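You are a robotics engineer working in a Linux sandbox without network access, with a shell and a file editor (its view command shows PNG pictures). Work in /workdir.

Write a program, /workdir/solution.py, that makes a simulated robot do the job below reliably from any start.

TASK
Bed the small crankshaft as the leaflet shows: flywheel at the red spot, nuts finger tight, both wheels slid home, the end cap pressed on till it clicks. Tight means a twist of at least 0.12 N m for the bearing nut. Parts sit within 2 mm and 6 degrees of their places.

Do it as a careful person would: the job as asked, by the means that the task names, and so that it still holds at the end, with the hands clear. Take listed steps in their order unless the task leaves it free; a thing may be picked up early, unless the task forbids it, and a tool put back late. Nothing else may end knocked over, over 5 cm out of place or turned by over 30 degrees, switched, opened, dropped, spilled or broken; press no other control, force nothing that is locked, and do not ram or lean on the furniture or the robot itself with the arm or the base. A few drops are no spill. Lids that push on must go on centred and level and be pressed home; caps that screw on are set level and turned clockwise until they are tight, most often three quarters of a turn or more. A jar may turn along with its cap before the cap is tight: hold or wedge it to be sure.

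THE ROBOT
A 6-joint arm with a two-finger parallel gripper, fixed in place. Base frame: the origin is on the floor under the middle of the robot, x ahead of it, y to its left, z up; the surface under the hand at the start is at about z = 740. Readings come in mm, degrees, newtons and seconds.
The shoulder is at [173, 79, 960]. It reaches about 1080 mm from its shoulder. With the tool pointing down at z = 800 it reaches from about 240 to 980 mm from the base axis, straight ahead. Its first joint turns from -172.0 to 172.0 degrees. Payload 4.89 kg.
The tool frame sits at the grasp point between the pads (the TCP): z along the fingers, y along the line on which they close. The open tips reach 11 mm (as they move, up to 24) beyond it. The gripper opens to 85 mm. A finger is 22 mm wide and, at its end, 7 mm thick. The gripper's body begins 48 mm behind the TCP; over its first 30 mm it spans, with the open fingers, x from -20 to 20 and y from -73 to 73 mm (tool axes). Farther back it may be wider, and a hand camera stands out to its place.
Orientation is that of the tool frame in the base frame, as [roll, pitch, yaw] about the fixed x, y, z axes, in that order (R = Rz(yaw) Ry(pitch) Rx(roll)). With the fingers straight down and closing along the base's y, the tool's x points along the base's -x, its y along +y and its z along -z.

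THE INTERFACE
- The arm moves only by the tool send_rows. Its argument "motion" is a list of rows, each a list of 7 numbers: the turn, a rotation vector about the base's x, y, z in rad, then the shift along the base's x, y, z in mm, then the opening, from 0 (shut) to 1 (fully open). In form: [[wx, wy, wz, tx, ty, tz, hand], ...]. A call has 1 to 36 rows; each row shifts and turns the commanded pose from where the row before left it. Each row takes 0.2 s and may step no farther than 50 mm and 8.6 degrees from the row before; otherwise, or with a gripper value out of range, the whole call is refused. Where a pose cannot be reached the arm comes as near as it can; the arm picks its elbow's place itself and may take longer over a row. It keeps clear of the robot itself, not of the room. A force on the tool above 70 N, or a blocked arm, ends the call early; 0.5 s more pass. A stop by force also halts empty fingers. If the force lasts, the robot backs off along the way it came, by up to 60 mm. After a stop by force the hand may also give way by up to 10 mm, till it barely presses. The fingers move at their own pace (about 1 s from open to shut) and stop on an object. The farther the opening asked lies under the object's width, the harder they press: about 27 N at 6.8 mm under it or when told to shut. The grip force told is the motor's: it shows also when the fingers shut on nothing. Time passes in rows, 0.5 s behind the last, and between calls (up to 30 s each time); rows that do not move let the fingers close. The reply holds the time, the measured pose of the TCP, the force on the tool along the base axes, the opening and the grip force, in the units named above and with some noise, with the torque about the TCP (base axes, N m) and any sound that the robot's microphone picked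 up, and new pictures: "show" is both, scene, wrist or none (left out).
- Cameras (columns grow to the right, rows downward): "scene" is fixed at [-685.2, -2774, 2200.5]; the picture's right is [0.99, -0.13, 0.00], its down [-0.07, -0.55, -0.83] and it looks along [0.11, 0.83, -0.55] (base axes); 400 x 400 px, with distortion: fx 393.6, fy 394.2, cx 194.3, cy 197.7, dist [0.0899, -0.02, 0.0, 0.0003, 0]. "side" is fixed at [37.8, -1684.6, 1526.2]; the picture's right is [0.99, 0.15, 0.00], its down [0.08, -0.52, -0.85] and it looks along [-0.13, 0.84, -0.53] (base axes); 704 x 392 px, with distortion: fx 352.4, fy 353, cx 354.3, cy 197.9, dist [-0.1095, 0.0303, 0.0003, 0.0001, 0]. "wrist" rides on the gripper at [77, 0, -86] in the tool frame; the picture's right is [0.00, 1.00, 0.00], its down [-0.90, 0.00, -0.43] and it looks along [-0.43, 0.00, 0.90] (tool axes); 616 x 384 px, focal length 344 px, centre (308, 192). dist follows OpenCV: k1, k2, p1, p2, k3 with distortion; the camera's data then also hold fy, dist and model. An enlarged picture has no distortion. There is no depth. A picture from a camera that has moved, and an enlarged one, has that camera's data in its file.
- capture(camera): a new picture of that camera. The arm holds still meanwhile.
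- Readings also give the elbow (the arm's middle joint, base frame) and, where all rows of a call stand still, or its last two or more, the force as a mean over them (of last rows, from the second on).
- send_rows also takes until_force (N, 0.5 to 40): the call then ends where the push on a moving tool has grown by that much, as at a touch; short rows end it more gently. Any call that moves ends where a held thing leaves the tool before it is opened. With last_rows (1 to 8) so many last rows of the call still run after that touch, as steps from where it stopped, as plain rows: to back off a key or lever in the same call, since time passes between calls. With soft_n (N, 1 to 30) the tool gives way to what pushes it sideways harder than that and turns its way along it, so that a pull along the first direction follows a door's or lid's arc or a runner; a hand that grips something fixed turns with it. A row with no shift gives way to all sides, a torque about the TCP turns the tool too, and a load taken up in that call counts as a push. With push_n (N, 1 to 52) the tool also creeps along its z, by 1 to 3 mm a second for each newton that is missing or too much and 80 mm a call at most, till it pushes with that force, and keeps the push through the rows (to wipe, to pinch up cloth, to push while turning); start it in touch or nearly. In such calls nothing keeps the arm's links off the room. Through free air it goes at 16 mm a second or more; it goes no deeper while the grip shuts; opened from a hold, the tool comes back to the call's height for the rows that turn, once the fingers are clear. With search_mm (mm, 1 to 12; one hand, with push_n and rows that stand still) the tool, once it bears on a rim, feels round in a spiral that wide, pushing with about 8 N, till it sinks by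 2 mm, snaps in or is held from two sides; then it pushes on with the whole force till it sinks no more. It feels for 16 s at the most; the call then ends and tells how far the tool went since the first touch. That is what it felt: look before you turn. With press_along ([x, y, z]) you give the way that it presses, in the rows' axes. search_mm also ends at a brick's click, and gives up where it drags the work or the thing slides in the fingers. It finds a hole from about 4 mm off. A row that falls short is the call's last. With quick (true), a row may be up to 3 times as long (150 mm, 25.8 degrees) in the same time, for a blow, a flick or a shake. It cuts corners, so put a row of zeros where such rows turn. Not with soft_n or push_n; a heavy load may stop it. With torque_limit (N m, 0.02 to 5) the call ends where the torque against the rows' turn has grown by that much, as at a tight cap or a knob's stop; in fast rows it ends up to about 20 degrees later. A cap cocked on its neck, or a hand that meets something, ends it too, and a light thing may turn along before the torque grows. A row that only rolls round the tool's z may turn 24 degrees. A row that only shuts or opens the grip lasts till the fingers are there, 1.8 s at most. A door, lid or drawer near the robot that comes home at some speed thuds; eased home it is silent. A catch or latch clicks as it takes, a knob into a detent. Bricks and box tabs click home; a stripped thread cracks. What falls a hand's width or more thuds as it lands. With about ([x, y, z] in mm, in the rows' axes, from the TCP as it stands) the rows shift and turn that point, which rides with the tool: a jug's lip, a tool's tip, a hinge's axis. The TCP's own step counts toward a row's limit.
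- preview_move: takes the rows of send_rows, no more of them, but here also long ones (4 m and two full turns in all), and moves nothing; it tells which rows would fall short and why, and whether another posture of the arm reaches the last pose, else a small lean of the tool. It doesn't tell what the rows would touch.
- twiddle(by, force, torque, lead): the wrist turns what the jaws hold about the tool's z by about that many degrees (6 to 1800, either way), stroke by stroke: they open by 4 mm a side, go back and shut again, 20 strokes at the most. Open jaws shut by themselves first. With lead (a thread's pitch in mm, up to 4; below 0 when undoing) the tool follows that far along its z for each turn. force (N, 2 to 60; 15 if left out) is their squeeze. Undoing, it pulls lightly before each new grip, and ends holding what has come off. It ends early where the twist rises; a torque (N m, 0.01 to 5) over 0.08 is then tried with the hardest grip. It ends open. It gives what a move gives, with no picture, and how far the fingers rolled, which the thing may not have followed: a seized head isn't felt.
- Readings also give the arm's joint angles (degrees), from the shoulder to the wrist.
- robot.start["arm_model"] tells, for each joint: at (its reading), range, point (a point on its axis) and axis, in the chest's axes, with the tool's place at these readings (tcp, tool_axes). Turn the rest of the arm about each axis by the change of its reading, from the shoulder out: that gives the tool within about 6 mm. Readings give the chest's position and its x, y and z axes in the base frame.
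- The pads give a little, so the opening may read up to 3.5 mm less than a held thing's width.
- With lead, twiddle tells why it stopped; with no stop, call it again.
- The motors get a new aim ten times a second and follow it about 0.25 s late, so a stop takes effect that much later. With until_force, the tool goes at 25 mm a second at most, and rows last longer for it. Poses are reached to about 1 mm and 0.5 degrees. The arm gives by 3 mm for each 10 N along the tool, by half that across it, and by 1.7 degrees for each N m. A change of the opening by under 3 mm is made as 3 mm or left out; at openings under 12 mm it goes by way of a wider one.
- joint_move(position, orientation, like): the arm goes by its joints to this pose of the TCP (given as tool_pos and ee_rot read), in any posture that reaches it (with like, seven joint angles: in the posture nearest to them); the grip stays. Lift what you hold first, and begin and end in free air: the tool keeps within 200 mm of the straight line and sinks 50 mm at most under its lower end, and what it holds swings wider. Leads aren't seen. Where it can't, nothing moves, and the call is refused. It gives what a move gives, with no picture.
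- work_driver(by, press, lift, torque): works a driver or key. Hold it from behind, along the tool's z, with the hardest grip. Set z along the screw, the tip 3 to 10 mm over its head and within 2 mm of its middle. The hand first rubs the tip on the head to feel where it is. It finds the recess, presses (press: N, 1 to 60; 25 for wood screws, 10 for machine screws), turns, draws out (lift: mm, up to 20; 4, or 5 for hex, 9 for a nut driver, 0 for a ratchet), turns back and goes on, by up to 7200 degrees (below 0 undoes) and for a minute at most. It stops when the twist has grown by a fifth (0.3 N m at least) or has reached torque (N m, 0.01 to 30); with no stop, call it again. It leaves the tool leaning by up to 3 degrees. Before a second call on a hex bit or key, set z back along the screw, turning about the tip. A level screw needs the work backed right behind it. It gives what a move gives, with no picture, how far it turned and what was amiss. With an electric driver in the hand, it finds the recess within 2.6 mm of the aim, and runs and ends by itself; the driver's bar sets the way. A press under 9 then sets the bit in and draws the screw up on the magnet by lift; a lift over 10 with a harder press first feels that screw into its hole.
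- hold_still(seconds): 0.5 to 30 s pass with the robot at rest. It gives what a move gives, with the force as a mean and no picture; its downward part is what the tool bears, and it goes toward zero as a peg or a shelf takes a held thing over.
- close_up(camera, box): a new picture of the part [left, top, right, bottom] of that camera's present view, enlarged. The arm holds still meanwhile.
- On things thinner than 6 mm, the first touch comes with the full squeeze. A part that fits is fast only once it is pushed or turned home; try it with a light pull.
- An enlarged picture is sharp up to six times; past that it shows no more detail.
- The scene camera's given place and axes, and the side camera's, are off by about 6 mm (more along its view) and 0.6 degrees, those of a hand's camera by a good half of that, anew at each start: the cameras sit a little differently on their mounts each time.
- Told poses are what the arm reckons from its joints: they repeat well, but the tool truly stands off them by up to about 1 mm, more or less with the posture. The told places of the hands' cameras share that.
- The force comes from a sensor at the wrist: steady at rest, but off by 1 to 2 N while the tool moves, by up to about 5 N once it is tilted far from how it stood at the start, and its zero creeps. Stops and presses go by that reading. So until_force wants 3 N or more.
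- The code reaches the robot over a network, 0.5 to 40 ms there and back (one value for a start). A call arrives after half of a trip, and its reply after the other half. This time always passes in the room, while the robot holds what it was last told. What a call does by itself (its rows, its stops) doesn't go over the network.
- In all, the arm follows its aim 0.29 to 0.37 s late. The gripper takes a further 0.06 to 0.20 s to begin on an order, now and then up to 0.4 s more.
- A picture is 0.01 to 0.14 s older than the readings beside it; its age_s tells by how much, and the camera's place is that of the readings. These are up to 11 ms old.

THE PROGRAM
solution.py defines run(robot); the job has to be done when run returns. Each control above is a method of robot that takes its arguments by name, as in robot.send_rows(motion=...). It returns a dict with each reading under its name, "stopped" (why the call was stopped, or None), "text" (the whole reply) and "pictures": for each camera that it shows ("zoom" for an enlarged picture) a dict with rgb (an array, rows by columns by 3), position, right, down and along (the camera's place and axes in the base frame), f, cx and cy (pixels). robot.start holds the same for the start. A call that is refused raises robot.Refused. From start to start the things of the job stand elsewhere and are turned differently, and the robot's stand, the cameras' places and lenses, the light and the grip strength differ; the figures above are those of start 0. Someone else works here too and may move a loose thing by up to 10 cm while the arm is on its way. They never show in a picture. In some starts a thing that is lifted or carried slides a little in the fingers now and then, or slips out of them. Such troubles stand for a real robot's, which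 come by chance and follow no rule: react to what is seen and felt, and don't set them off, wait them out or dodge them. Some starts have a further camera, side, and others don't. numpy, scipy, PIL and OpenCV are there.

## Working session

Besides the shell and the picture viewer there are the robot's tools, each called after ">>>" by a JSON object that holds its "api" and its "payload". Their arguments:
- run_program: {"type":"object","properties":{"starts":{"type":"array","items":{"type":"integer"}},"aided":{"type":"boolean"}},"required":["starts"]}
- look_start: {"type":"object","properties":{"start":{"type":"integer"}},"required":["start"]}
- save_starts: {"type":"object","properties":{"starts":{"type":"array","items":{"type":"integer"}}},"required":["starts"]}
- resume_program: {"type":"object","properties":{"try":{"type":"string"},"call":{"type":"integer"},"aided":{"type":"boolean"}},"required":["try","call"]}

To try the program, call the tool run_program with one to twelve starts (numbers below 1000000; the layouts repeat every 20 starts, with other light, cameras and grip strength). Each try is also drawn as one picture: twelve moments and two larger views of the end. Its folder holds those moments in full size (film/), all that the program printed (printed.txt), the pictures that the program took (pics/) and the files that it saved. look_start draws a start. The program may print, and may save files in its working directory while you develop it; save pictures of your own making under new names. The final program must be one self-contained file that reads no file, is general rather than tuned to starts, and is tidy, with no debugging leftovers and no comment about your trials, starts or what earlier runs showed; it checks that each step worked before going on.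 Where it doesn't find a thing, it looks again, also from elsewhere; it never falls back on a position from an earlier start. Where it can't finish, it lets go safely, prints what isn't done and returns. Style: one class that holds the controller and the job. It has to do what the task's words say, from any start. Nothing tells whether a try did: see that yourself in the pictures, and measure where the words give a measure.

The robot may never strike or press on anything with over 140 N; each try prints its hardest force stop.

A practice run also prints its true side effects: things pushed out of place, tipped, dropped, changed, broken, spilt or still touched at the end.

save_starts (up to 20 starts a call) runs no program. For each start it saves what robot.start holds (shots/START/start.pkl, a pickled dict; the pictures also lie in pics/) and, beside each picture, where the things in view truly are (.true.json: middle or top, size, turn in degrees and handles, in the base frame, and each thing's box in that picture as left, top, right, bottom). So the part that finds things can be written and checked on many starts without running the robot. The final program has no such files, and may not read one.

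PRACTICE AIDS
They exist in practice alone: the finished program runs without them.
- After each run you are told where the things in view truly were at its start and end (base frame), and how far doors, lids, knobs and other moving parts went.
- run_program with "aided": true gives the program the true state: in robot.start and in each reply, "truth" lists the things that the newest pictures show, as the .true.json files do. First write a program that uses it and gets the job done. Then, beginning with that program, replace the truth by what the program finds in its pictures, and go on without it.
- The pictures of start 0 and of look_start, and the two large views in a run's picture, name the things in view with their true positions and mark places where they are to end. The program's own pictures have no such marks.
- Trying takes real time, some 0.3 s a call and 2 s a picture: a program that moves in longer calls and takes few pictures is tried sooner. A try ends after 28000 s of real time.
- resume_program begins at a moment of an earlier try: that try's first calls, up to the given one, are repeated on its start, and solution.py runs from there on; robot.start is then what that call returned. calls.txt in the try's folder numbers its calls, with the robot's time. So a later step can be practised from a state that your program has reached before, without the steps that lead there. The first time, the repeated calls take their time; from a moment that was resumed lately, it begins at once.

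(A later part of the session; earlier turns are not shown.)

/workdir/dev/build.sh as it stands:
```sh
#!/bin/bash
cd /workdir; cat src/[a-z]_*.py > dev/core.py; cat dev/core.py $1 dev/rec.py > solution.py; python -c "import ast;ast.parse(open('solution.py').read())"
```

```bash
cd /workdir; cat src/f_work.py; cat dev/x3.py dev/x6.py dev/rec.py dev/rp.py dev/ed.py
```

```text
    # ---- taking and letting go

    def still_there(self, part):
        """Looks for the part from where the hand is, and corrects its pose."""
        view = self.picture(part.pose[:3, 3], np.clip(2.6 * part.shape.size, 70, 190))
        others = [thing for thing in self.things if thing is not part]
        if part.stand:
            both = Bag(shape=joined(part.shape, part.stand.shape), pose=part.pose)
            fit([view], both, (1.5, 1.5, 0.3, 0, 0, 0.5), [thing for thing in others if thing is not part.stand],
                (2, 1.2, 0.8, 0.8))
            along = np.abs(both.pose[:3, 1])
            seen = best_fit([view], part.shape, [both.pose], 0.2 + np.r_[along, 0, 0, 0], others, (1.2, 0.8))
        else:
            turned = [placed(frame(yaw=yaw) @ part.pose, part.pose[:3, 3]) for yaw in range(-16, 17, 4)]
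            guesses = [part.pose] + [pose for _, pose in sweep([view], part.shape, turned, 12, 1)[:2]]
            seen = best_fit([view], part.shape, guesses, (1.5, 1.5, 0.3, 0, 0, 3), others)
        if seen.share > 0.55:
            part.pose = seen.pose
        return seen.share > 0.55

    def take(self, grip):
        """Tries to pick the part up."""
        part, planned = grip.part, grip.part.pose @ inv(grip.in_hand)
        self.set_opening(grip.opening)
        self.failed.append(planned)
        if not self.travel(planned @ frame(z=-HOVER)):
            return
        if not self.still_there(part):
            self.lose(part, part.pose[:3, 3])
            return
        tool = part.pose @ inv(grip.in_hand)
        if norm(way_between(planned, tool, None)) > 4:
            self.failed.pop()
            return
        self.reach(tool @ frame(z=-32), 0.8)
        if self.move(tool, step=5, settle=2, until_force=8):
            self.set_opening(0)
            if -4 < self.reading['width'] - grip.width < 3.2:
                off = (inv(self.tool()) @ part.pose - grip.in_hand)[:3, 3] * (1, 0, 1)
                part.in_hand, part.width, self.held = moved(grip.in_hand, off), grip.width, part
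                may_be_caught = not part.stand and box_round(part, part.pose)[0, 0, 2] > self.table + 3
                self.shift(grip.way_out, step=12, **({'until_force': 25} if may_be_caught else {}))
                part.stand = part.way_off = None
                self.failed.pop()
                return
            self.set_opening(grip.opening)
        self.move(tool @ frame(z=-HOVER))
        if not self.still_there(part):
            self.lose(part, part.pose[:3, 3])

    def let_go(self, way=-Z):
        """Takes the push along that way off the part, opens, and draws the hand back."""
        part, self.held = self.held, None
        pushed = (self.aim - self.tool())[:3, 3] @ way
        if pushed > 1:
            self.shift(-pushed * way, settle=1)
        part.pose = self.tool() @ part.in_hand
        self.set_opening(part.width + RELEASE)
        self.move(self.aim @ frame(z=-45), step=15)

    def see_held(self):
        """Finds how far the part has slid down in the fingers, or swung round between them."""
        part, model, tool = self.held, HELD_SHAPES[self.held.kind], self.tool()
        pose, pivot = tool @ part.in_hand, frame(z=tip_length(part.width) - 5)
        view = self.picture(pose[:3, 3], np.clip(2.8 * part.shape.size, 55, 150))
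        aside = unit(np.cross(tool[:3, 1], Z))
        down = np.cross(aside, tool[:3, 1])
        swings = (0,) if part.kind == 'nut' else range(-30, 31, 3)
        swung = [tool @ pivot @ frame(pitch=swing) @ inv(pivot) @ part.in_hand for swing in swings]
        guesses = (sweep([view], model, swung, 10, 0.5, (down,))[:3]
                   + sweep([view], model, [pose], 10, 0.5, (down,))
                   + sweep([view], model, swung, 8, 1, (down, aside))[:2])
        options = []
        for guess in [pose] + [guess for _, guess in guesses]:
            seen = best_fit([view], model, [guess], (0.3, 0.2, 1, 0.1, 0.4, 0.1), (), (1.5, 1.2, 0.8, 0.6),
                            np.c_[aside, tool[:3, 1], down])
            slide = (seen.pose - pose)[:3, 3]
            doubt = (min(0.09, 0.02 * norm(turn_between(pose, seen.pose))) + min(0.12, 0.04 * abs(slide @ aside))
                     + 0.005 * norm(slide))
            options.append((seen.share - doubt, seen.pose))
        part.in_hand = inv(tool) @ max(options, key=lambda option: option[0])[1]

    def put_aside(self, berth_for):
        """Puts the part in the hand down on a free spot, at the tool pose that berth_for gives."""
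        part = self.held
        self.travel(self.raised(self.aim, self.table + 120))
        if not self.held:
            return
        self.see_held()
        tool = berth_for(part.in_hand, part.width, slack=1)
        if tool is None or not self.travel(moved(tool, 15 * Z)):
            self.set_down()
        elif self.held:
            self.move(moved(tool, -1.2 * Z), step=3, settle=1, until_force=5)
            if self.held:
                self.let_go()
                part.pose = at_rest(part.kind, tool @ part.in_hand, self.table)

    def set_down(self):
        """Lowers whatever is in the hand onto a free spot, just as it hangs, and lets it go."""
        part = self.held
        for spot, cloud in self.open_spots(part) if part else ():
            tool = moved(self.aim, spot - carry(self.aim, part.in_hand[:3, 3]))
            tool = moved(tool, Z * (self.table + 12 - lowest(tool, self.bulk())))
            if reachable(tool) and self.room(tool, self.bulk(), cloud) > 5 and self.travel(tool) and self.held:
                self.shift(-25 * Z, step=2.5, settle=1, until_force=5)
                if self.held:
                    self.let_go()
                    self.lose(part, spot)
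            if not self.held:
                return

    def fetch(self, step):
        """Gets a part for the step into the hand, held so that it can go to its place."""
        searches = dead_ends = 0
        for _ in range(20):
            if self.astray is not None:
                point, self.astray = self.astray, None
                self.find_again(step, point, quickly=not searches and not dead_ends)
                searches += 1
            grip, berth_for = self.plan(step)
            if grip:
                self.take(grip)
                if self.held and berth_for:
                    self.put_aside(berth_for)
                if self.held:
                    return
            elif dead_ends < 2:
                dead_ends += 1
                self.astray = self.base.pose[:3, 3]
                for part in self.loose(step.kind):
                    self.lose(part, part.pose[:3, 3])
            else:
                break
        raise RuntimeError(f'no {step.kind} could be found and picked up')

    # ---- putting on

    def way_on(self, step):
        return self.base.pose[:3, :3] @ step.way

    def base_in_view(self, view):
        """The base's pose as this picture shows it, which takes up the arm's error hereabouts."""
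        others = [thing for thing in self.things if thing.fitted]
        others += [Bag(shape=self.held.shape, pose=view.tool @ self.held.in_hand)] if self.held else []
        seen = best_fit([view], self.base.shape, [self.base.pose], (0.6, 0.6, 0.4, 0, 0, 0.1), others)
        return seen.pose if seen.share > 0.5 else self.base.pose

    def offer(self, step):
        """Brings the part before its place and looks; gives the tool pose at which it is on, if there is one."""
        part, place = self.held, carry(self.base.pose, step.place[:3, 3])
        cloud = self.cloud(place, 400)
        tool = self.berth_on_base(step, part.in_hand, part.width, self.base.pose, cloud, slack=1)
        if tool is None or not self.travel(moved(tool, -(step.entry - step.early + 16) * self.way_on(step))):
            return None
        if not self.held:
            return None
        self.see_held()
        base_pose = self.base_in_view(self.picture(place, 150))
        cloud = carry(base_pose @ inv(self.base.pose), cloud)
        return self.berth_on_base(step, part.in_hand, part.width, base_pose, cloud, slack=1)

    def slide_on(self, step, tool):
        """Brings the part to the tool pose along the step's way, and feels about where it catches."""
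        way, entry = self.way_on(step), step.entry - step.early
        self.reach(moved(tool, -(entry + 3) * way), 0.3, 10)
        for attempt in range(5):
            short = (tool - self.tool())[:3, 3] @ way
            if not self.held or attempt and short < (1.5 if step.kind == 'pinion' else 3.5):
                return bool(self.held)
            if attempt in (1, 3):
                self.send([[0.0] * 6 + [self.opening / 85]] * 5, push_n=10 + 4 * attempt, press_along=way.tolist(),
                          search_mm=3)
                self.aim = self.tool()
                self.mind_the_grip(self.aim)
            elif attempt < 4:
                self.shift((short + (1.5 if step.early else 5)) * way, step=2.5, settle=2, until_force=10)
        self.move(moved(tool, -(entry + 16) * way), step=5)
        return False

    def tighten(self, step, part):
        """Runs the nut down its stud; tells by how much it is then short of its seat, or None if it has gone."""
        self.held = None
        for _ in range(2):
            for _ in range(6):
                self.reading = self.robot.twiddle(by=1800, force=15, torque=NUT_TORQUE, lead=NUT_PITCH)
                if self.reading['stopped']:
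                    break
            tight = 'torque asked' in str(self.reading['stopped'])
            round_nut = self.aim = self.tool()
            self.opening = self.reading['width']
            self.shift(45 * Z, step=15)
            short = self.inspect(step, part)
            if tight and (short is None or short < 2.5):
                return 0.0
            if short is None or short > 6 and not tight:
                return short
            if self.travel(moved(round_nut, 30 * Z)):
                self.move(round_nut, step=5, until_force=8)
        self.shift(45 * Z, step=15)
        raise RuntimeError('a nut would not run down tight')

    def clicked(self):
        return 'snap' in self.heard or 'click' in self.heard

    def press_cap(self, way):
        """Presses the cap on, a little harder each time, till it clicks."""
        for _ in range(16):
            if self.clicked() or -np.array(self.reading['ft_force']) @ way > 50:
                break
            self.shift(2 * way, settle=2)

    def push_home(self, step, force):
        """Pushes a wheel or the cap along the shaft, with a fingertip on either side of the shaft's end."""
        way, half = self.way_on(step), -(SHAPES[step.kind].corners @ step.way).min()
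        self.set_opening({'flywheel': 16, 'pinion': 14, 'end cap': 4}[step.kind])
        tool = frame(*step.place[:3, 3] - (half + 10.5) * step.way, heading(step.way), -15) @ DOWN
        start = moved(self.base.pose @ tool @ frame(z=5 - tip_length(self.opening)), -17 * way)
        if self.travel(start):
            self.shift((21 + force / 2) * way, step=2.5, settle=2, until_force=force)
            if step.kind == 'end cap':
                self.press_cap(way)
            self.move(start)

    def inspect(self, step, part):
        """Looks at the part on the base, and tells by how much it is short of its place; None if it is not there.

        Unless it is seen to be home, it is looked at from three sides.
        """
        upright, way = step.way[2] != 0, self.way_on(step)
        others = [thing for thing in self.things if thing is not part]
        home, views, sights = self.base.pose @ step.place, [], []
        part.pose = home
        for slant in (45, 30, 15) if upright else (5, 35, 20):
            view = self.look_at(carry(home, part.shape.skin), 120, slant, views)
            if view:
                views.append(view)
                place = self.base_in_view(view) @ step.place
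                poses = [moved(place, -short * way) @ frame(yaw=yaw) for short in np.arange(-1, step.entry, 1.5)
                         for yaw in (range(0, 60, 6) if step.kind == 'nut' else (0,))]
                seen = best_fit([view], part.shape, [pose for _, pose in sweep([view], part.shape, poses, 0.5, 0.5)[:3]],
                                np.r_[0.3 + 2 * np.abs(step.way), 1, 1, 3 if upright else 1], others, axes=place)
                if seen.share > 0.55:
                    sights.append(((place - seen.pose)[:3, 3] @ way, seen.pose))
                    if sights[-1][0] < 1.3:
                        break
        if not sights:
            return None
        short, pose = sorted(sights, key=lambda sight: sight[0])[(len(sights) - 1) // 2]
        part.pose = moved(placed(pose, home[:3, 3]), -short * way)
        return short

    def release(self, step, part):
        """Lets the part go and pushes it home if need be; tells by how much it is short, or None if it has gone."""
        if step.kind == 'end cap':
            self.press_cap(self.way_on(step))
        if self.held:
            self.let_go(self.way_on(step))
        if step.kind == 'flywheel':
            self.push_home(step, 8)
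        short = self.inspect(step, part)
        for force in (12, 20, 30) if step.kind in WAYS_ON else ():
            if short is not None and (short > 1.3 or step.kind == 'end cap' and not self.clicked()):
                self.push_home(step, force)
                short = self.inspect(step, part)
        return short

    def seat(self, step):
        """Finishes the step once the part is on, and checks it; tells whether the part is home."""
        part = self.held
        short = self.tighten(step, part) if step.kind == 'nut' else self.release(step, part)
        if short is None:
            self.lose(part, part.pose[:3, 3])
        else:
            part.fitted, part.way_off = short < 2, -self.way_on(step)
        return part.fitted

    def install(self, step):
        """Fetches a part and puts it in its place; tries again, with a new grip if need be, where that fails."""
        misses = 0
        for _ in range(12):
            if not self.held:
                self.fetch(step)
                misses = 0
            self.heard = ''
            tool = self.offer(step)
            if tool is not None and self.slide_on(step, tool):
                if self.seat(step):
                    return
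            elif self.held:
                misses += 1
                if tool is None or misses > 1:
                    self.put_aside(self.table_berths(step, self.held, 0, 62))
        raise RuntimeError(f'the {step.kind} would not go on')

    # ---- the whole job

    def get_ready(self):
        """Finds the base, and maps everything round it."""
        for _ in range(3):
            self.mount, self.things = self.told_mount, []
            self.base = self.find_base()
            self.things.append(self.base)
            if self.calibrate():
                break
        else:
            raise RuntimeError('the base could not be measured')
        self.first_views = self.survey_views()
        self.map_fixtures(self.first_views)
        self.map_parts(self.first_views)
        self.first_parts = [Bag(**vars(thing)) for thing in self.things if thing.kind in (*TWINS, 'unknown')]

    def work(self):
        """Does the job, or as much of it as can be done, and ends with the hand empty and clear."""
        done = 0
        try:
            self.get_ready()
            for each in STEPS:
                self.install(each)
                done += 1
            print('The crankshaft is bedded, with all parts on.')
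        except (RuntimeError, self.robot.Refused) as trouble:
            left = Counter(each.kind for each in STEPS[done:])
            print(f'Stopped: {trouble}. Not fitted:', ', '.join(f'{count} x {kind}' for kind, count in left.items()))
        self.set_down()
        self.travel(self.raised(self.aim, self.table + 300))


def run(robot):
    CrankshaftFitter(robot).work()


_log = open('log.txt', 'w')
import warnings; warnings.simplefilter('ignore')
def _show(T): return np.r_[T[:3,3], Rotation.from_matrix(T[:3,:3]).as_euler('xyz', degrees=True)[::-1]].round(1).tolist()
def _L(s, *a): print(f"[{s.robot._n}]", *a, file=_log, flush=True)
def _wrap(name):
    f = getattr(CrankshaftFitter, name)
    def g(s, *a, **k):
        before = s.held.in_hand.copy() if s.held else None
        p0 = a[0].pose.copy() if name == 'still_there' else None
        old = list(s.things); n0 = s.robot._n
        if name == 'install' and a[0] is STEPS[0]: _pk.dump([Bag(**{**vars(v), 'maps': None}) for v in s.first_views], open('first.pk', 'wb'))
        if name in ('install', 'find_again'): _pk.dump({k: v for k, v in s.__dict__.items() if k not in ('robot', 'reading', 'send', 'first_views')}, open(f'state{n0}.pk', 'wb'))
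        r = f(s, *a, **k)
        B = inv(s.base.pose)
        if name == 'plan': _L(s, '== plan', a[0].kind, r[0] and (_show(B @ r[0].part.pose), 'cost %.1f' % r[0].cost, 'in_hand', _show(r[0].in_hand), r[0].opening), 'ASIDE' if r[1] else '')
        elif name == 'still_there': _L(s, name, r, _show(inv(p0) @ a[0].pose))
        elif name == 'see_held': _L(s, name, (s.held.in_hand - before)[:3,3].round(1), turn_between(before, s.held.in_hand).round(1), 'w', s.reading['width'])
        elif name == 'base_in_view': _L(s, name, _show(B @ r)[:4])
        elif name == 'slide_on': _L(s, name, r, 'off', (B[:3,:3] @ (s.tool() - a[1])[:3,3]).round(1), 'F', (B[:3,:3] @ s.reading['ft_force']).round(0), 'calls', s.robot._n - n0, str(s.reading['stopped'])[:50])
        elif name == 'inspect': _L(s, name, r if r is None else 'short %.1f' % r, _show(B @ a[1].pose))
        elif name == 'lose': _L(s, '!! lose', a[0].kind, carry(B, a[1]).round(), 'DROP' if before is not None else 'not held')
        elif name == 'novelties': _L(s, name, [(carry(B, p.mean(0)).round().tolist(), len(p)) for p in r])
        elif name in ('remap', 'map_parts', 'search_space', 'search_table'): _L(s, name, [(t.kind[:4], _show(B @ t.pose)) for t in s.things if not any(t is o for o in old)])
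        elif name == 'install': pass
        elif name == 'offer': _L(s, name, r is not None and _show(B @ r))
        else: _L(s, name, r, str(s.reading['stopped'] or '')[:40], s.heard[-12:], _show(B @ s.tool())[:3])
        return r
    setattr(CrankshaftFitter, name, g)
for _n in 'install find_again plan still_there take see_held base_in_view offer slide_on tighten push_home press_cap inspect put_aside set_down map_parts search_space search_table novelties lose'.split():
    if hasattr(CrankshaftFitter, _n): _wrap(_n)


def _report(s):
    t = open('log.txt').read()
    print('drops', t.count('DROP'), 'moved', t.count('not held'), 'plans', t.count('== plan'), 'offerF', t.count('offer False'), 'slideF', t.count('slide_on False'))
    _pk.dump((s.mount, [(t.kind, t.pose, None, t.shape.solids) for t in s.things]), open('map.pk', 'wb'))
    if 'truth' in s.robot.start and s.base:
        s.look_from(s.viewpoint(carry(s.base.pose, (0, 0, 60)), 380, heading(s.base.pose[:2, 3]), k) for k in (20, 35, 5))


def run(robot):
    s = CrankshaftFitter(robot)
    try: s.work()
    finally: _report(s)


# ---- dev: drop parts on purpose during the real job
_KINDS = {'flywheel': .8, 'end cap': .8, 'pinion': .8, 'crankshaft': .6, 'keep': .25, 'oiler': .3, 'nut': .15, 'half bearing': .15}
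def run(robot):
    s = CrankshaftFitter(robot); rng = np.random.default_rng(int(robot.start['pictures']['wrist']['rgb'].sum()))
    send, take, install = s.send, CrankshaftFitter.take, CrankshaftFitter.install; left = [None]; due = [False]
    def dsend(rows, **o):
        if s.held and left[0] is not None and not o:
            k = left[0]; left[0] -= len(rows)
            if k < len(rows):
                w = min(85, s.held.width + 14) / 85; left[0] = None; k = max(k, 0)
                rows = rows[:k] + [r[:6] + [w] for r in rows[k:k + 3]] + [[0.0] * 6 + [w]] * 3
                send(rows, **o); send([[0.0] * 6 + [0.0]]); return 'dropped'
        elif s.held: left[0] = None
        return send(rows, **o)
    def dtake(s, grip):
        if due[0]: left[0] = int(rng.integers(2, 15)); due[0] = False
        return take(s, grip)
    def dinstall(s, step):
        due[0] = rng.random() < _KINDS[step.kind]; left[0] = None
        try: install(s, step)
        except RuntimeError as e:
            print('FAIL', robot._n, e); _L(s, 'FAIL', e)
            if step.kind in ('crankshaft', 'half bearing', 'keep'): raise
            s.set_down()
    s.send = dsend; CrankshaftFitter.take = dtake; CrankshaftFitter.install = dinstall
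    try: s.work()
    finally: _report(s)


# ---- development recorder
import pickle as _pk, io as _io, traceback as _tb
class _Rec:
    def __init__(s, robot):
        s._r = robot; s.start = robot.start; s.Refused = robot.Refused; s._f = open('rec.pkl', 'wb'); s._n = 0; s._log = []
        s._dump('start', {}, robot.start)
    def _dump(s, name, kw, r):
        r = dict(r); s._log.append((name, kw, {'truth': r.get('truth', [])}))
        r['pictures'] = {k: {**p, 'rgb': cv2.imencode('.png', p['rgb'])[1].tobytes()} for k, p in (r.get('pictures') or {}).items() if k in ('wrist', 'zoom')}
        _pk.dump((name, kw, r), s._f); s._f.flush()
    def __getattr__(s, name):
        def call(**kw):
            r = getattr(s._r, name)(**kw); s._n += 1; s._dump(name, kw, r); return r
        return call
_run = run
def run(robot):
    try: _run(_Rec(robot))
    except Exception: print('CRASH', _tb.format_exc()[-1500:])
import sys,pickle,time,glob,os
_src=''.join(open(f).read() for f in sorted(glob.glob('/workdir/src/[a-z]_*.py')))
_f=f'/tmp/core_{os.getpid()}.py'; open(_f,'w').write(_src); exec(compile(_src,_f,'exec'))
np.set_printoptions(precision=2,suppress=True,linewidth=170)
def recs(run):
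    out=[]
    with open(glob.glob(f'/workdir/runs/*{run}/rec.pkl')[-1] if '/' not in run else run,'rb') as f:
        while True:
            try: out.append(pickle.load(f))
            except EOFError: return out
def dec(r):
    r=dict(r); r['pictures']={k:{**p,'rgb':cv2.imdecode(np.frombuffer(p['rgb'],np.uint8),1)} for k,p in r['pictures'].items()}; return r
class Fake:
    Refused=KeyError
    def __init__(s,run): s.R=recs(run); s.start=dec(s.R[0][2]); s.i=0
    def __getattr__(s,name):
        def call(**kw):
            s.i+=1
            if s.i>=len(s.R): raise EOFError('end of record')
            assert s.R[s.i][0]==name,(s.i,name,s.R[s.i][0]); return dec(s.R[s.i][2])
        return call
def allviews(s,R):
    """call number -> view, with the fitter's present mount"""
    out={}; keep=s.reading
    for i,(n,kw,r) in enumerate(R):
        if 'tool_pos' in r: s.reading=r
        if i and r['pictures']: v=s.view_of(list(dec(r)['pictures'].values())[0]); v.w=s.reading['width']; out[i]=v
    s.reading=keep
    return out
def draw(v,things,others=(),k=1,col=(0,0,255)):
    im=cv2.resize(np.uint8(v.image),None,fx=k,fy=k)
    for t in things:
        o,px,n=visible_edges(v,t,others)
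        for p in px: cv2.circle(im,tuple((((p+.5)*k-.5)*16).astype(int)),12,col,-1,cv2.LINE_AA,4)
    return im
def sheet(ims,f,cols=3):
    ims=list(ims)
    while len(ims)%cols: ims.append(ims[0]*0)
    cv2.imwrite(f,np.vstack([np.hstack(ims[i:i+cols]) for i in range(0,len(ims),cols)])[...,::-1])
def show(T): return np.r_[T[:3,3],Rotation.from_matrix(T[:3,:3]).as_euler('xyz',degrees=True)[::-1]]
RUNS=[os.path.basename(f) for f in sorted(glob.glob('/workdir/runs/01[456]_*'),key=lambda f:int(f.split('start')[1])%20)]
def loadmap(run):
    f=Fake(run); s=CrankshaftFitter(f); s.mount,T=pickle.load(open(f'/workdir/runs/{run}/map.pk','rb'))
    for kind,pose,part,solids in T:
        t=s.add(kind,STANDS[part][0] if kind=='stand' and part else SHAPES[kind] if kind in SHAPES else shape(solids,spacing=3 if kind=='unknown' else 5 if kind=='leaflet' else 12),pose)
        if kind in STANDS: t.way_off=-pose[:3,:3]@WAYS_ON.get(kind,-Z)
    s.base=s.things[0]; s.table=s.base.pose[2,3]; s.f=f
    s.free_spots=[carry(s.base.pose,(x,y,0)) for x in range(-300,200,24) for y in range(-440,520,24)]
    return s
def nearest_view(V,t):
    return min(V,key=lambda v:norm(project(v,t.pose[:3,3])-np.array(v.image.shape[1::-1])/2))
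def crop(im,v,t,k=1,r=110):
    c=((project(v,t.pose[:3,3])+.5)*k).astype(int); p=cv2.copyMakeBorder(im,r,r,r,r,cv2.BORDER_CONSTANT); return p[c[1]:c[1]+2*r,c[0]:c[0]+2*r]

def loadstate(run,n=None):
    """the fitter as it stood at the last state dump up to call n"""
    f=Fake(run); s=CrankshaftFitter(f); d=glob.glob(f'/workdir/runs/*{run}')[-1]
    ns=sorted(int(os.path.basename(p)[5:-3]) for p in glob.glob(d+'/state*.pk')); k=max(x for x in ns if n is None or x<=n)
    s.__dict__.update(pickle.load(open(f'{d}/state{k}.pk','rb'))); s.f=f; f.i=k
    s.reading=next(r for _,_,r in f.R[k::-1] if 'tool_pos' in r)
    for t in s.things:
        if t.kind in SHAPES: t.shape=SHAPES[t.kind]
    return s
import os; os.chdir('/workdir')
def sub(p,a,b,c=1):
    s=open(p).read(); assert a in s,(p,a); open(p,'w').write(s.replace(a,b,c))
def between(p,a,b,new):
    s=open(p).read(); i=s.index(a); j=s.index(b,i) if b else len(s); open(p,'w').write(s[:i]+new+s[j:])
A,B,C,D,E,F=['src/'+n+'.py' for n in 'a_geom b_arm c_map d_parts e_plan f_work'.split()]
```

```bash
cd /workdir; bash dev/build.sh dev/x3.py; wc -l solution.py; ls runs | tail -15
```

```text
1876 solution.py
024_start5
024_start6
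024_start7
025_start10
025_start11
025_start12
025_start13
025_start14
025_start15
025_start16
025_start17
025_start18
025_start19
025_start8
025_start9
```

>>> {"api": "run_program", "payload": {"starts": [100,101,102,103,104,105,106,107,108,109,110,111]}}

```text
start 100: the program ran to its end; ended at 1345 s after 472 calls; force stops 0; side effects: none; picture: runs/026_start100/film.png
truly, at the start (base frame, mm): small crankshaft middle [680.0, -143.0, 774.0], turned -180.0 degrees; half bearing middle [684.0, 275.0, 749.0], turned -148.0 degrees; half bearing middle [585.0, 41.0, 749.0], turned -106.0 degrees; bearing keep middle [732.0, -7.0, 745.0], turned -84.0 degrees; wick oiler middle [539.0, 69.0, 754.0], turned 166.0 degrees; half bearing middle [449.0, -39.0, 749.0], turned 35.0 degrees; half bearing middle [471.0, 158.0, 749.0], turned -65.0 degrees; bearing keep middle [321.0, 37.0, 745.0], turned 30.0 degrees; wick oiler middle [745.0, 154.0, 754.0], turned -22.0 degrees; flywheel middle [565.0, -364.0, 801.0], turned 90.0 degrees; road pinion middle [690.0, 185.0, 784.0], turned -90.0 degrees; bearing nut middle [767.0, -126.0, 745.0], turned -13.0 degrees; bearing nut middle [671.0, -274.0, 745.0], turned 97.0 degrees; bearing nut middle [758.0, -204.0, 745.0], turned -59.0 degrees; bearing nut middle [751.0, -322.0, 745.0], turned -142.0 degrees; end cap middle [695.0, -352.0, 784.0], turned 90.0 degrees
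truly, at the end (base frame, mm): small crankshaft middle [558.0, -144.0, 805.0], turned 180.0 degrees; half bearing middle [560.0, -89.0, 806.0], turned -90.0 degrees; half bearing middle [560.0, -190.0, 824.0], turned -90.0 degrees; bearing keep middle [560.0, -189.0, 838.0], turned 0.0 degrees; wick oiler middle [560.0, -189.0, 848.0], turned 151.0 degrees; half bearing middle [560.0, -190.0, 806.0], turned 90.0 degrees; half bearing middle [560.0, -89.0, 824.0], turned -90.0 degrees; bearing keep middle [560.0, -90.0, 838.0], turned 0.0 degrees; wick oiler middle [560.0, -90.0, 848.0], turned -52.0 degrees; flywheel middle [560.0, -220.0, 814.0], turned 167.0 degrees; road pinion middle [560.0, -61.0, 814.0], turned -180.0 degrees; bearing nut middle [587.0, -90.0, 848.0], turned -7.0 degrees; bearing nut middle [587.0, -190.0, 848.0], turned -136.0 degrees; bearing nut middle [533.0, -90.0, 848.0], turned 164.0 degrees; end cap middle [560.0, -243.0, 814.0], turned 180.0 degrees; leaflet middle [899.0, -140.0, 873.0], turned -90.0 degrees
The crankshaft is bedded, with all parts on.
drops 2 moved 1 plans 19 offerF 0 slideF 0

start 101: the program ran to its end; ended at 1365 s after 447 calls; force stops 0; side effects: none; picture: runs/026_start101/film.png
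truly, at the start (base frame, mm): small crankshaft middle [780.0, -143.0, 774.0], turned -180.0 degrees; half bearing middle [850.0, 232.0, 749.0], turned -126.0 degrees; half bearing middle [698.0, 44.0, 749.0], turned -99.0 degrees; bearing keep middle [844.0, 27.0, 745.0], turned 65.0 degrees; wick oiler middle [726.0, -90.0, 754.0], turned -21.0 degrees; half bearing middle [791.0, 252.0, 749.0], turned -85.0 degrees; half bearing middle [559.0, 148.0, 749.0], turned -72.0 degrees; bearing keep middle [873.0, 129.0, 745.0], turned -27.0 degrees; wick oiler middle [552.0, 23.0, 754.0], turned 114.0 degrees; flywheel middle [665.0, -364.0, 801.0], turned 90.0 degrees; road pinion middle [790.0, 185.0, 784.0], turned -90.0 degrees; bearing nut middle [752.0, 71.0, 745.0], turned 150.0 degrees; bearing nut middle [830.0, -87.0, 745.0], turned 87.0 degrees; bearing nut middle [853.0, -151.0, 745.0], turned 52.0 degrees; bearing nut middle [758.0, -319.0, 745.0], turned -62.0 degrees; end cap middle [795.0, -352.0, 784.0], turned 90.0 degrees
truly, at the end (base frame, mm): small crankshaft middle [658.0, -144.0, 805.0], turned 180.0 degrees; half bearing middle [660.0, -190.0, 806.0], turned -90.0 degrees; half bearing middle [660.0, -190.0, 824.0], turned -90.0 degrees; bearing keep middle [660.0, -90.0, 838.0], turned 0.0 degrees; wick oiler middle [660.0, -90.0, 848.0], turned -36.0 degrees; half bearing middle [660.0, -89.0, 806.0], turned -90.0 degrees; half bearing middle [660.0, -89.0, 824.0], turned -90.0 degrees; bearing keep middle [660.0, -190.0, 838.0], turned 0.0 degrees; wick oiler middle [660.0, -190.0, 848.0], turned 92.0 degrees; flywheel middle [660.0, -220.0, 814.0], turned 78.0 degrees; road pinion middle [660.0, -61.0, 814.0], turned -180.0 degrees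; bearing nut middle [687.0, -90.0, 848.0], turned 113.0 degrees; bearing nut middle [633.0, -190.0, 848.0], turned 52.0 degrees; bearing nut middle [687.0, -190.0, 848.0], turned 45.0 degrees; bearing nut middle [633.0, -90.0, 848.0], turned -76.0 degrees; end cap middle [660.0, -243.0, 814.0], turned 1.0 degrees
The crankshaft is bedded, with all parts on.
drops 0 moved 0 plans 18 offerF 0 slideF 0

start 102: the program ran to its end; ended at 1315 s after 442 calls; force stops 0; side effects: none; picture: runs/026_start102/film.png
truly, at the start (base frame, mm): 
truly, at the end (base frame, mm): small crankshaft middle [567.0, 293.0, 805.0], turned -135.0 degrees; half bearing middle [530.0, 333.0, 806.0], turned -45.0 degrees; half bearing middle [601.0, 261.0, 824.0], turned -45.0 degrees; bearing keep middle [530.0, 332.0, 838.0], turned -135.0 degrees; wick oiler middle [601.0, 262.0, 848.0], turned -18.0 degrees; half bearing middle [601.0, 261.0, 806.0], turned -45.0 degrees; half bearing middle [530.0, 332.0, 824.0], turned -45.0 degrees; bearing keep middle [601.0, 262.0, 838.0], turned -135.0 degrees; wick oiler middle [530.0, 332.0, 848.0], turned -135.0 degrees; flywheel middle [623.0, 240.0, 814.0], turned 89.0 degrees; road pinion middle [510.0, 353.0, 814.0], turned -130.0 degrees; bearing nut middle [620.0, 281.0, 848.0], turned 92.0 degrees; bearing nut middle [549.0, 351.0, 848.0], turned 22.0 degrees; bearing nut middle [582.0, 243.0, 848.0], turned 40.0 degrees; bearing nut middle [511.0, 313.0, 848.0], turned 151.0 degrees; leaflet middle [805.0, 536.0, 873.0], turned -45.0 degrees
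The crankshaft is bedded, with all parts on.
drops 0 moved 1 plans 17 offerF 0 slideF 0

start 103: the program ran to its end; ended at 1326 s after 476 calls; force stops 0; side effects: none; picture: runs/026_start103/film.png
truly, at the start (base frame, mm): 
truly, at the end (base frame, mm): small crankshaft middle [638.0, 222.0, 805.0], turned -135.0 degrees; half bearing middle [672.0, 191.0, 806.0], turned 135.0 degrees; half bearing middle [601.0, 262.0, 824.0], turned -45.0 degrees; bearing keep middle [671.0, 191.0, 838.0], turned -135.0 degrees; wick oiler middle [601.0, 262.0, 848.0], turned -133.0 degrees; half bearing middle [601.0, 262.0, 806.0], turned -45.0 degrees; half bearing middle [672.0, 191.0, 824.0], turned -45.0 degrees; bearing keep middle [601.0, 262.0, 838.0], turned -135.0 degrees; flywheel middle [693.0, 169.0, 814.0], turned 119.0 degrees; road pinion middle [581.0, 282.0, 814.0], turned -135.0 degrees; bearing nut middle [582.0, 243.0, 848.0], turned -152.0 degrees; bearing nut middle [620.0, 281.0, 848.0], turned -84.0 degrees; bearing nut middle [653.0, 172.0, 848.0], turned 156.0 degrees; bearing nut middle [691.0, 210.0, 848.0], turned -93.0 degrees; leaflet middle [838.0, 498.0, 873.0], turned -49.0 degrees
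The crankshaft is bedded, with all parts on.
drops 0 moved 0 plans 31 offerF 0 slideF 0

start 104: the program ran to its end; ended at 1444 s after 483 calls; force stops 0; side effects: none; picture: runs/026_start104/film.png
truly, at the start (base frame, mm): 
truly, at the end (base frame, mm): small crankshaft middle [608.0, -93.0, 805.0], turned -180.0 degrees; half bearing middle [610.0, -140.0, 806.0], turned -90.0 degrees; half bearing middle [610.0, -140.0, 824.0], turned -90.0 degrees; bearing keep middle [610.0, -140.0, 838.0], turned -180.0 degrees; wick oiler middle [607.0, -33.0, 850.0], turned -106.0 degrees; half bearing middle [610.0, -40.0, 806.0], turned 90.0 degrees; half bearing middle [610.0, -40.0, 824.0], turned -90.0 degrees; bearing keep middle [610.0, -40.0, 838.0], turned 0.0 degrees; wick oiler middle [609.0, -140.0, 848.0], turned 96.0 degrees; flywheel middle [615.0, -314.0, 801.0], turned 90.0 degrees; road pinion middle [740.0, 235.0, 784.0], turned -90.0 degrees; bearing nut middle [583.0, -140.0, 848.0], turned 53.0 degrees; bearing nut middle [637.0, -40.0, 848.0], turned 173.0 degrees; bearing nut middle [583.0, -40.0, 848.0], turned 104.0 degrees; bearing nut middle [637.0, -140.0, 848.0], turned 44.0 degrees; end cap middle [745.0, -302.0, 784.0], turned 90.0 degrees
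Stopped: no oiler could be found and picked up. Not fitted: 1 x oiler, 1 x flywheel, 1 x end cap, 1 x pinion
drops 1 moved 0 plans 35 offerF 1 slideF 0

start 105: the program ran to its end; ended at 1284 s after 430 calls; force stops 0; side effects: none; picture: runs/026_start105/film.png
truly, at the start (base frame, mm): 
truly, at the end (base frame, mm): small crankshaft middle [658.0, -93.0, 805.0], turned -180.0 degrees; half bearing middle [660.0, -40.0, 806.0], turned 90.0 degrees; half bearing middle [660.0, -140.0, 824.0], turned -90.0 degrees; bearing keep middle [660.0, -40.0, 838.0], turned 0.0 degrees; wick oiler middle [844.0, 339.0, 754.0], turned 48.0 degrees; half bearing middle [660.0, -140.0, 806.0], turned 90.0 degrees; half bearing middle [660.0, -40.0, 824.0], turned -90.0 degrees; bearing keep middle [660.0, -140.0, 838.0], turned -180.0 degrees; wick oiler middle [895.0, 121.0, 754.0], turned -118.0 degrees; flywheel middle [665.0, -314.0, 801.0], turned 90.0 degrees; road pinion middle [790.0, 235.0, 784.0], turned -90.0 degrees; bearing nut middle [792.0, 65.0, 749.0], turned -139.0 degrees; bearing nut middle [687.0, -40.0, 849.0], turned -64.0 degrees; bearing nut middle [633.0, -140.0, 848.0], turned 116.0 degrees; bearing nut middle [687.0, -140.0, 848.0], turned 47.0 degrees; end cap middle [795.0, -302.0, 784.0], turned 90.0 degrees
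Stopped: no nut could be found and picked up. Not fitted: 1 x nut, 2 x oiler, 1 x flywheel, 1 x end cap, 1 x pinion
drops 2 moved 3 plans 16 offerF 0 slideF 0

start 106: the program ran to its end; ended at 1344 s after 463 calls; force stops 0; side effects: none; picture: runs/026_start106/film.png
truly, at the start (base frame, mm): 
truly, at the end (base frame, mm): small crankshaft middle [558.0, -144.0, 805.0], turned 180.0 degrees; half bearing middle [560.0, -190.0, 806.0], turned -90.0 degrees; half bearing middle [560.0, -89.0, 824.0], turned -90.0 degrees; bearing keep middle [560.0, -190.0, 838.0], turned 0.0 degrees; wick oiler middle [560.0, -90.0, 848.0], turned 64.0 degrees; half bearing middle [560.0, -89.0, 806.0], turned 90.0 degrees; half bearing middle [560.0, -190.0, 824.0], turned -90.0 degrees; bearing keep middle [560.0, -90.0, 838.0], turned 0.0 degrees; wick oiler middle [560.0, -190.0, 848.0], turned -65.0 degrees; flywheel middle [560.0, -220.0, 814.0], turned 78.0 degrees; road pinion middle [560.0, -61.0, 814.0], turned -27.0 degrees; bearing nut middle [533.0, -90.0, 848.0], turned 163.0 degrees; bearing nut middle [587.0, -90.0, 848.0], turned -68.0 degrees; bearing nut middle [587.0, -190.0, 848.0], turned -138.0 degrees; bearing nut middle [533.0, -190.0, 848.0], turned -129.0 degrees; end cap middle [560.0, -243.0, 814.0], turned 4.0 degrees
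The crankshaft is bedded, with all parts on.
drops 0 moved 1 plans 21 offerF 0 slideF 0

start 107: the program ran to its end; ended at 1295 s after 451 calls; force stops 0; side effects: none; picture: runs/026_start107/film.png
truly, at the start (base frame, mm): small crankshaft middle [780.0, -193.0, 774.0], turned 180.0 degrees; half bearing middle [967.0, 104.0, 749.0], turned -147.0 degrees; half bearing middle [619.0, -25.0, 749.0], turned -60.0 degrees; bearing keep middle [778.0, 61.0, 745.0], turned 46.0 degrees; half bearing middle [400.0, 30.0, 749.0], turned 122.0 degrees; half bearing middle [635.0, 72.0, 749.0], turned -123.0 degrees; bearing keep middle [713.0, 213.0, 745.0], turned -87.0 degrees; wick oiler middle [661.0, 21.0, 754.0], turned 74.0 degrees; flywheel middle [665.0, -414.0, 801.0], turned 90.0 degrees; bearing nut middle [815.0, -8.0, 745.0], turned 140.0 degrees; bearing nut middle [834.0, -186.0, 745.0], turned -53.0 degrees; bearing nut middle [824.0, -236.0, 745.0], turned -100.0 degrees; bearing nut middle [782.0, -412.0, 745.0], turned -85.0 degrees; end cap middle [795.0, -402.0, 784.0], turned 90.0 degrees
truly, at the end (base frame, mm): small crankshaft middle [659.0, -194.0, 805.0], turned 180.0 degrees; half bearing middle [660.0, -140.0, 806.0], turned -90.0 degrees; half bearing middle [660.0, -140.0, 824.0], turned -90.0 degrees; bearing keep middle [660.0, -140.0, 838.0], turned 0.0 degrees; wick oiler middle [660.0, -139.0, 848.0], turned -62.0 degrees; half bearing middle [660.0, -240.0, 806.0], turned 90.0 degrees; half bearing middle [660.0, -240.0, 824.0], turned -90.0 degrees; bearing keep middle [660.0, -240.0, 838.0], turned 180.0 degrees; wick oiler middle [660.0, -240.0, 848.0], turned 56.0 degrees; flywheel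 middle [660.0, -270.0, 814.0], turned 54.0 degrees; road pinion middle [660.0, -111.0, 814.0], turned 0.0 degrees; bearing nut middle [687.0, -140.0, 848.0], turned 113.0 degrees; bearing nut middle [687.0, -240.0, 848.0], turned -136.0 degrees; bearing nut middle [633.0, -140.0, 848.0], turned -17.0 degrees; end cap middle [660.0, -294.0, 814.0], turned 178.0 degrees; leaflet middle [1006.0, -283.0, 873.0], turned -91.0 degrees
The crankshaft is bedded, with all parts on.
drops 0 moved 0 plans 18 offerF 0 slideF 0

start 108: the program ran to its end; ended at 1705 s after 586 calls; force stops 0; side effects: none; picture: runs/026_start108/film.png
truly, at the start (base frame, mm): 
truly, at the end (base frame, mm): small crankshaft middle [608.0, -144.0, 805.0], turned 180.0 degrees; half bearing middle [610.0, -190.0, 806.0], turned 90.0 degrees; half bearing middle [610.0, -190.0, 824.0], turned -90.0 degrees; bearing keep middle [610.0, -190.0, 838.0], turned 0.0 degrees; wick oiler middle [610.0, -89.0, 848.0], turned -115.0 degrees; half bearing middle [610.0, -89.0, 806.0], turned -90.0 degrees; half bearing middle [610.0, -89.0, 824.0], turned -90.0 degrees; bearing keep middle [610.0, -89.0, 838.0], turned 0.0 degrees; flywheel middle [610.0, -220.0, 814.0], turned 55.0 degrees; road pinion middle [610.0, -61.0, 814.0], turned -176.0 degrees; bearing nut middle [637.0, -190.0, 848.0], turned 47.0 degrees; bearing nut middle [637.0, -90.0, 848.0], turned 55.0 degrees; bearing nut middle [583.0, -90.0, 848.0], turned 106.0 degrees; end cap middle [610.0, -243.0, 814.0], turned 177.0 degrees; leaflet middle [949.0, -140.0, 873.0], turned -90.0 degrees
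The crankshaft is bedded, with all parts on.
drops 0 moved 1 plans 23 offerF 0 slideF 0

start 109: the program ran to its end; ended at 1398 s after 452 calls; force stops 0; side effects: none; picture: runs/026_start109/film.png
truly, at the start (base frame, mm): small crankshaft middle [592.0, -511.0, 774.0], turned 135.0 degrees; half bearing middle [888.0, -317.0, 749.0], turned 86.0 degrees; half bearing middle [734.0, -367.0, 749.0], turned -119.0 degrees; bearing keep middle [833.0, -81.0, 745.0], turned -129.0 degrees; wick oiler middle [496.0, -242.0, 754.0], turned -169.0 degrees; half bearing middle [801.0, -228.0, 749.0], turned 179.0 degrees; half bearing middle [563.0, -255.0, 749.0], turned -135.0 degrees; bearing keep middle [857.0, -150.0, 745.0], turned 62.0 degrees; wick oiler middle [501.0, -337.0, 754.0], turned -18.0 degrees; flywheel middle [354.0, -587.0, 801.0], turned 45.0 degrees; road pinion middle [830.0, -287.0, 784.0], turned -135.0 degrees; end cap middle [454.0, -670.0, 784.0], turned 45.0 degrees
truly, at the end (base frame, mm): small crankshaft middle [505.0, -426.0, 805.0], turned 135.0 degrees; half bearing middle [474.0, -460.0, 806.0], turned 45.0 degrees; half bearing middle [545.0, -389.0, 824.0], turned -135.0 degrees; bearing keep middle [474.0, -459.0, 838.0], turned 135.0 degrees; wick oiler middle [474.0, -459.0, 848.0], turned -178.0 degrees; half bearing middle [545.0, -389.0, 806.0], turned -135.0 degrees; half bearing middle [474.0, -460.0, 824.0], turned -135.0 degrees; bearing keep middle [544.0, -389.0, 838.0], turned -46.0 degrees; wick oiler middle [544.0, -389.0, 848.0], turned -17.0 degrees; flywheel middle [453.0, -481.0, 814.0], turned 25.0 degrees; road pinion middle [565.0, -368.0, 814.0], turned 153.0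 degrees; bearing nut middle [564.0, -408.0, 848.0], turned 9.0 degrees; bearing nut middle [493.0, -479.0, 848.0], turned 161.0 degrees; bearing nut middle [525.0, -370.0, 848.0], turned 121.0 degrees; end cap middle [436.0, -498.0, 814.0], turned 132.0 degrees; leaflet middle [749.0, -664.0, 873.0], turned -135.0 degrees
The crankshaft is bedded, with all parts on.
drops 0 moved 0 plans 18 offerF 0 slideF 0

start 110: the program ran to its end; ended at 1280 s after 456 calls; force stops 0; side effects: none; picture: runs/026_start110/film.png
truly, at the start (base frame, mm): 
truly, at the end (base frame, mm): small crankshaft middle [497.0, 364.0, 805.0], turned -135.0 degrees; half bearing middle [531.0, 332.0, 806.0], turned 135.0 degrees; half bearing middle [531.0, 332.0, 824.0], turned -45.0 degrees; bearing keep middle [530.0, 333.0, 838.0], turned -135.0 degrees; wick oiler middle [530.0, 333.0, 848.0], turned -53.0 degrees; half bearing middle [460.0, 404.0, 806.0], turned 135.0 degrees; half bearing middle [459.0, 403.0, 824.0], turned -45.0 degrees; bearing keep middle [460.0, 403.0, 838.0], turned -135.0 degrees; wick oiler middle [460.0, 402.0, 848.0], turned 122.0 degrees; flywheel middle [552.0, 311.0, 814.0], turned 109.0 degrees; road pinion middle [439.0, 424.0, 814.0], turned -132.0 degrees; bearing nut middle [479.0, 422.0, 848.0], turned -144.0 degrees; bearing nut middle [441.0, 384.0, 848.0], turned -93.0 degrees; bearing nut middle [549.0, 351.0, 848.0], turned 150.0 degrees; leaflet middle [734.0, 607.0, 873.0], turned -45.0 degrees
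The crankshaft is bedded, with all parts on.
drops 0 moved 1 plans 19 offerF 0 slideF 0

start 111: the program ran to its end; ended at 1742 s after 577 calls; force stops 0; side effects: none; picture: runs/026_start111/film.png
truly, at the start (base frame, mm): small crankshaft middle [730.0, 7.0, 774.0], turned -180.0 degrees; half bearing middle [800.0, 235.0, 749.0], turned -171.0 degrees; half bearing middle [637.0, 172.0, 749.0], turned -65.0 degrees; bearing keep middle [703.0, 357.0, 745.0], turned 177.0 degrees; wick oiler middle [696.0, 250.0, 754.0], turned -87.0 degrees; half bearing middle [581.0, 263.0, 749.0], turned 127.0 degrees; half bearing middle [522.0, 209.0, 749.0], turned -90.0 degrees; bearing keep middle [458.0, 385.0, 745.0], turned -174.0 degrees; wick oiler middle [676.0, 216.0, 754.0], turned -8.0 degrees; flywheel middle [615.0, -214.0, 801.0], turned 90.0 degrees; road pinion middle [740.0, 335.0, 784.0], turned -90.0 degrees; bearing nut middle [713.0, 186.0, 745.0], turned -45.0 degrees; bearing nut middle [815.0, 139.0, 745.0], turned -112.0 degrees; bearing nut middle [736.0, -154.0, 745.0], turned -137.0 degrees; bearing nut middle [721.0, -220.0, 745.0], turned 85.0 degrees; end cap middle [745.0, -202.0, 784.0], turned 90.0 degrees
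truly, at the end (base frame, mm): small crankshaft middle [608.0, 6.0, 805.0], turned 180.0 degrees; half bearing middle [610.0, 61.0, 806.0], turned -90.0 degrees; half bearing middle [610.0, 61.0, 824.0], turned -90.0 degrees; bearing keep middle [610.0, 60.0, 838.0], turned -180.0 degrees; wick oiler middle [610.0, -39.0, 848.0], turned -114.0 degrees; half bearing middle [610.0, -40.0, 806.0], turned 90.0 degrees; half bearing middle [610.0, -40.0, 824.0], turned -90.0 degrees; bearing keep middle [610.0, -39.0, 838.0], turned -180.0 degrees; wick oiler middle [610.0, 60.0, 848.0], turned -1.0 degrees; flywheel middle [610.0, -70.0, 814.0], turned 66.0 degrees; road pinion middle [610.0, 89.0, 814.0], turned -4.0 degrees; bearing nut middle [637.0, 60.0, 848.0], turned -126.0 degrees; bearing nut middle [583.0, 60.0, 848.0], turned -74.0 degrees; bearing nut middle [637.0, -40.0, 848.0], turned -14.0 degrees; leaflet middle [949.0, 10.0, 873.0], turned -90.0 degrees
The crankshaft is bedded, with all parts on.
drops 1 moved 0 plans 27 offerF 0 slideF 0
```

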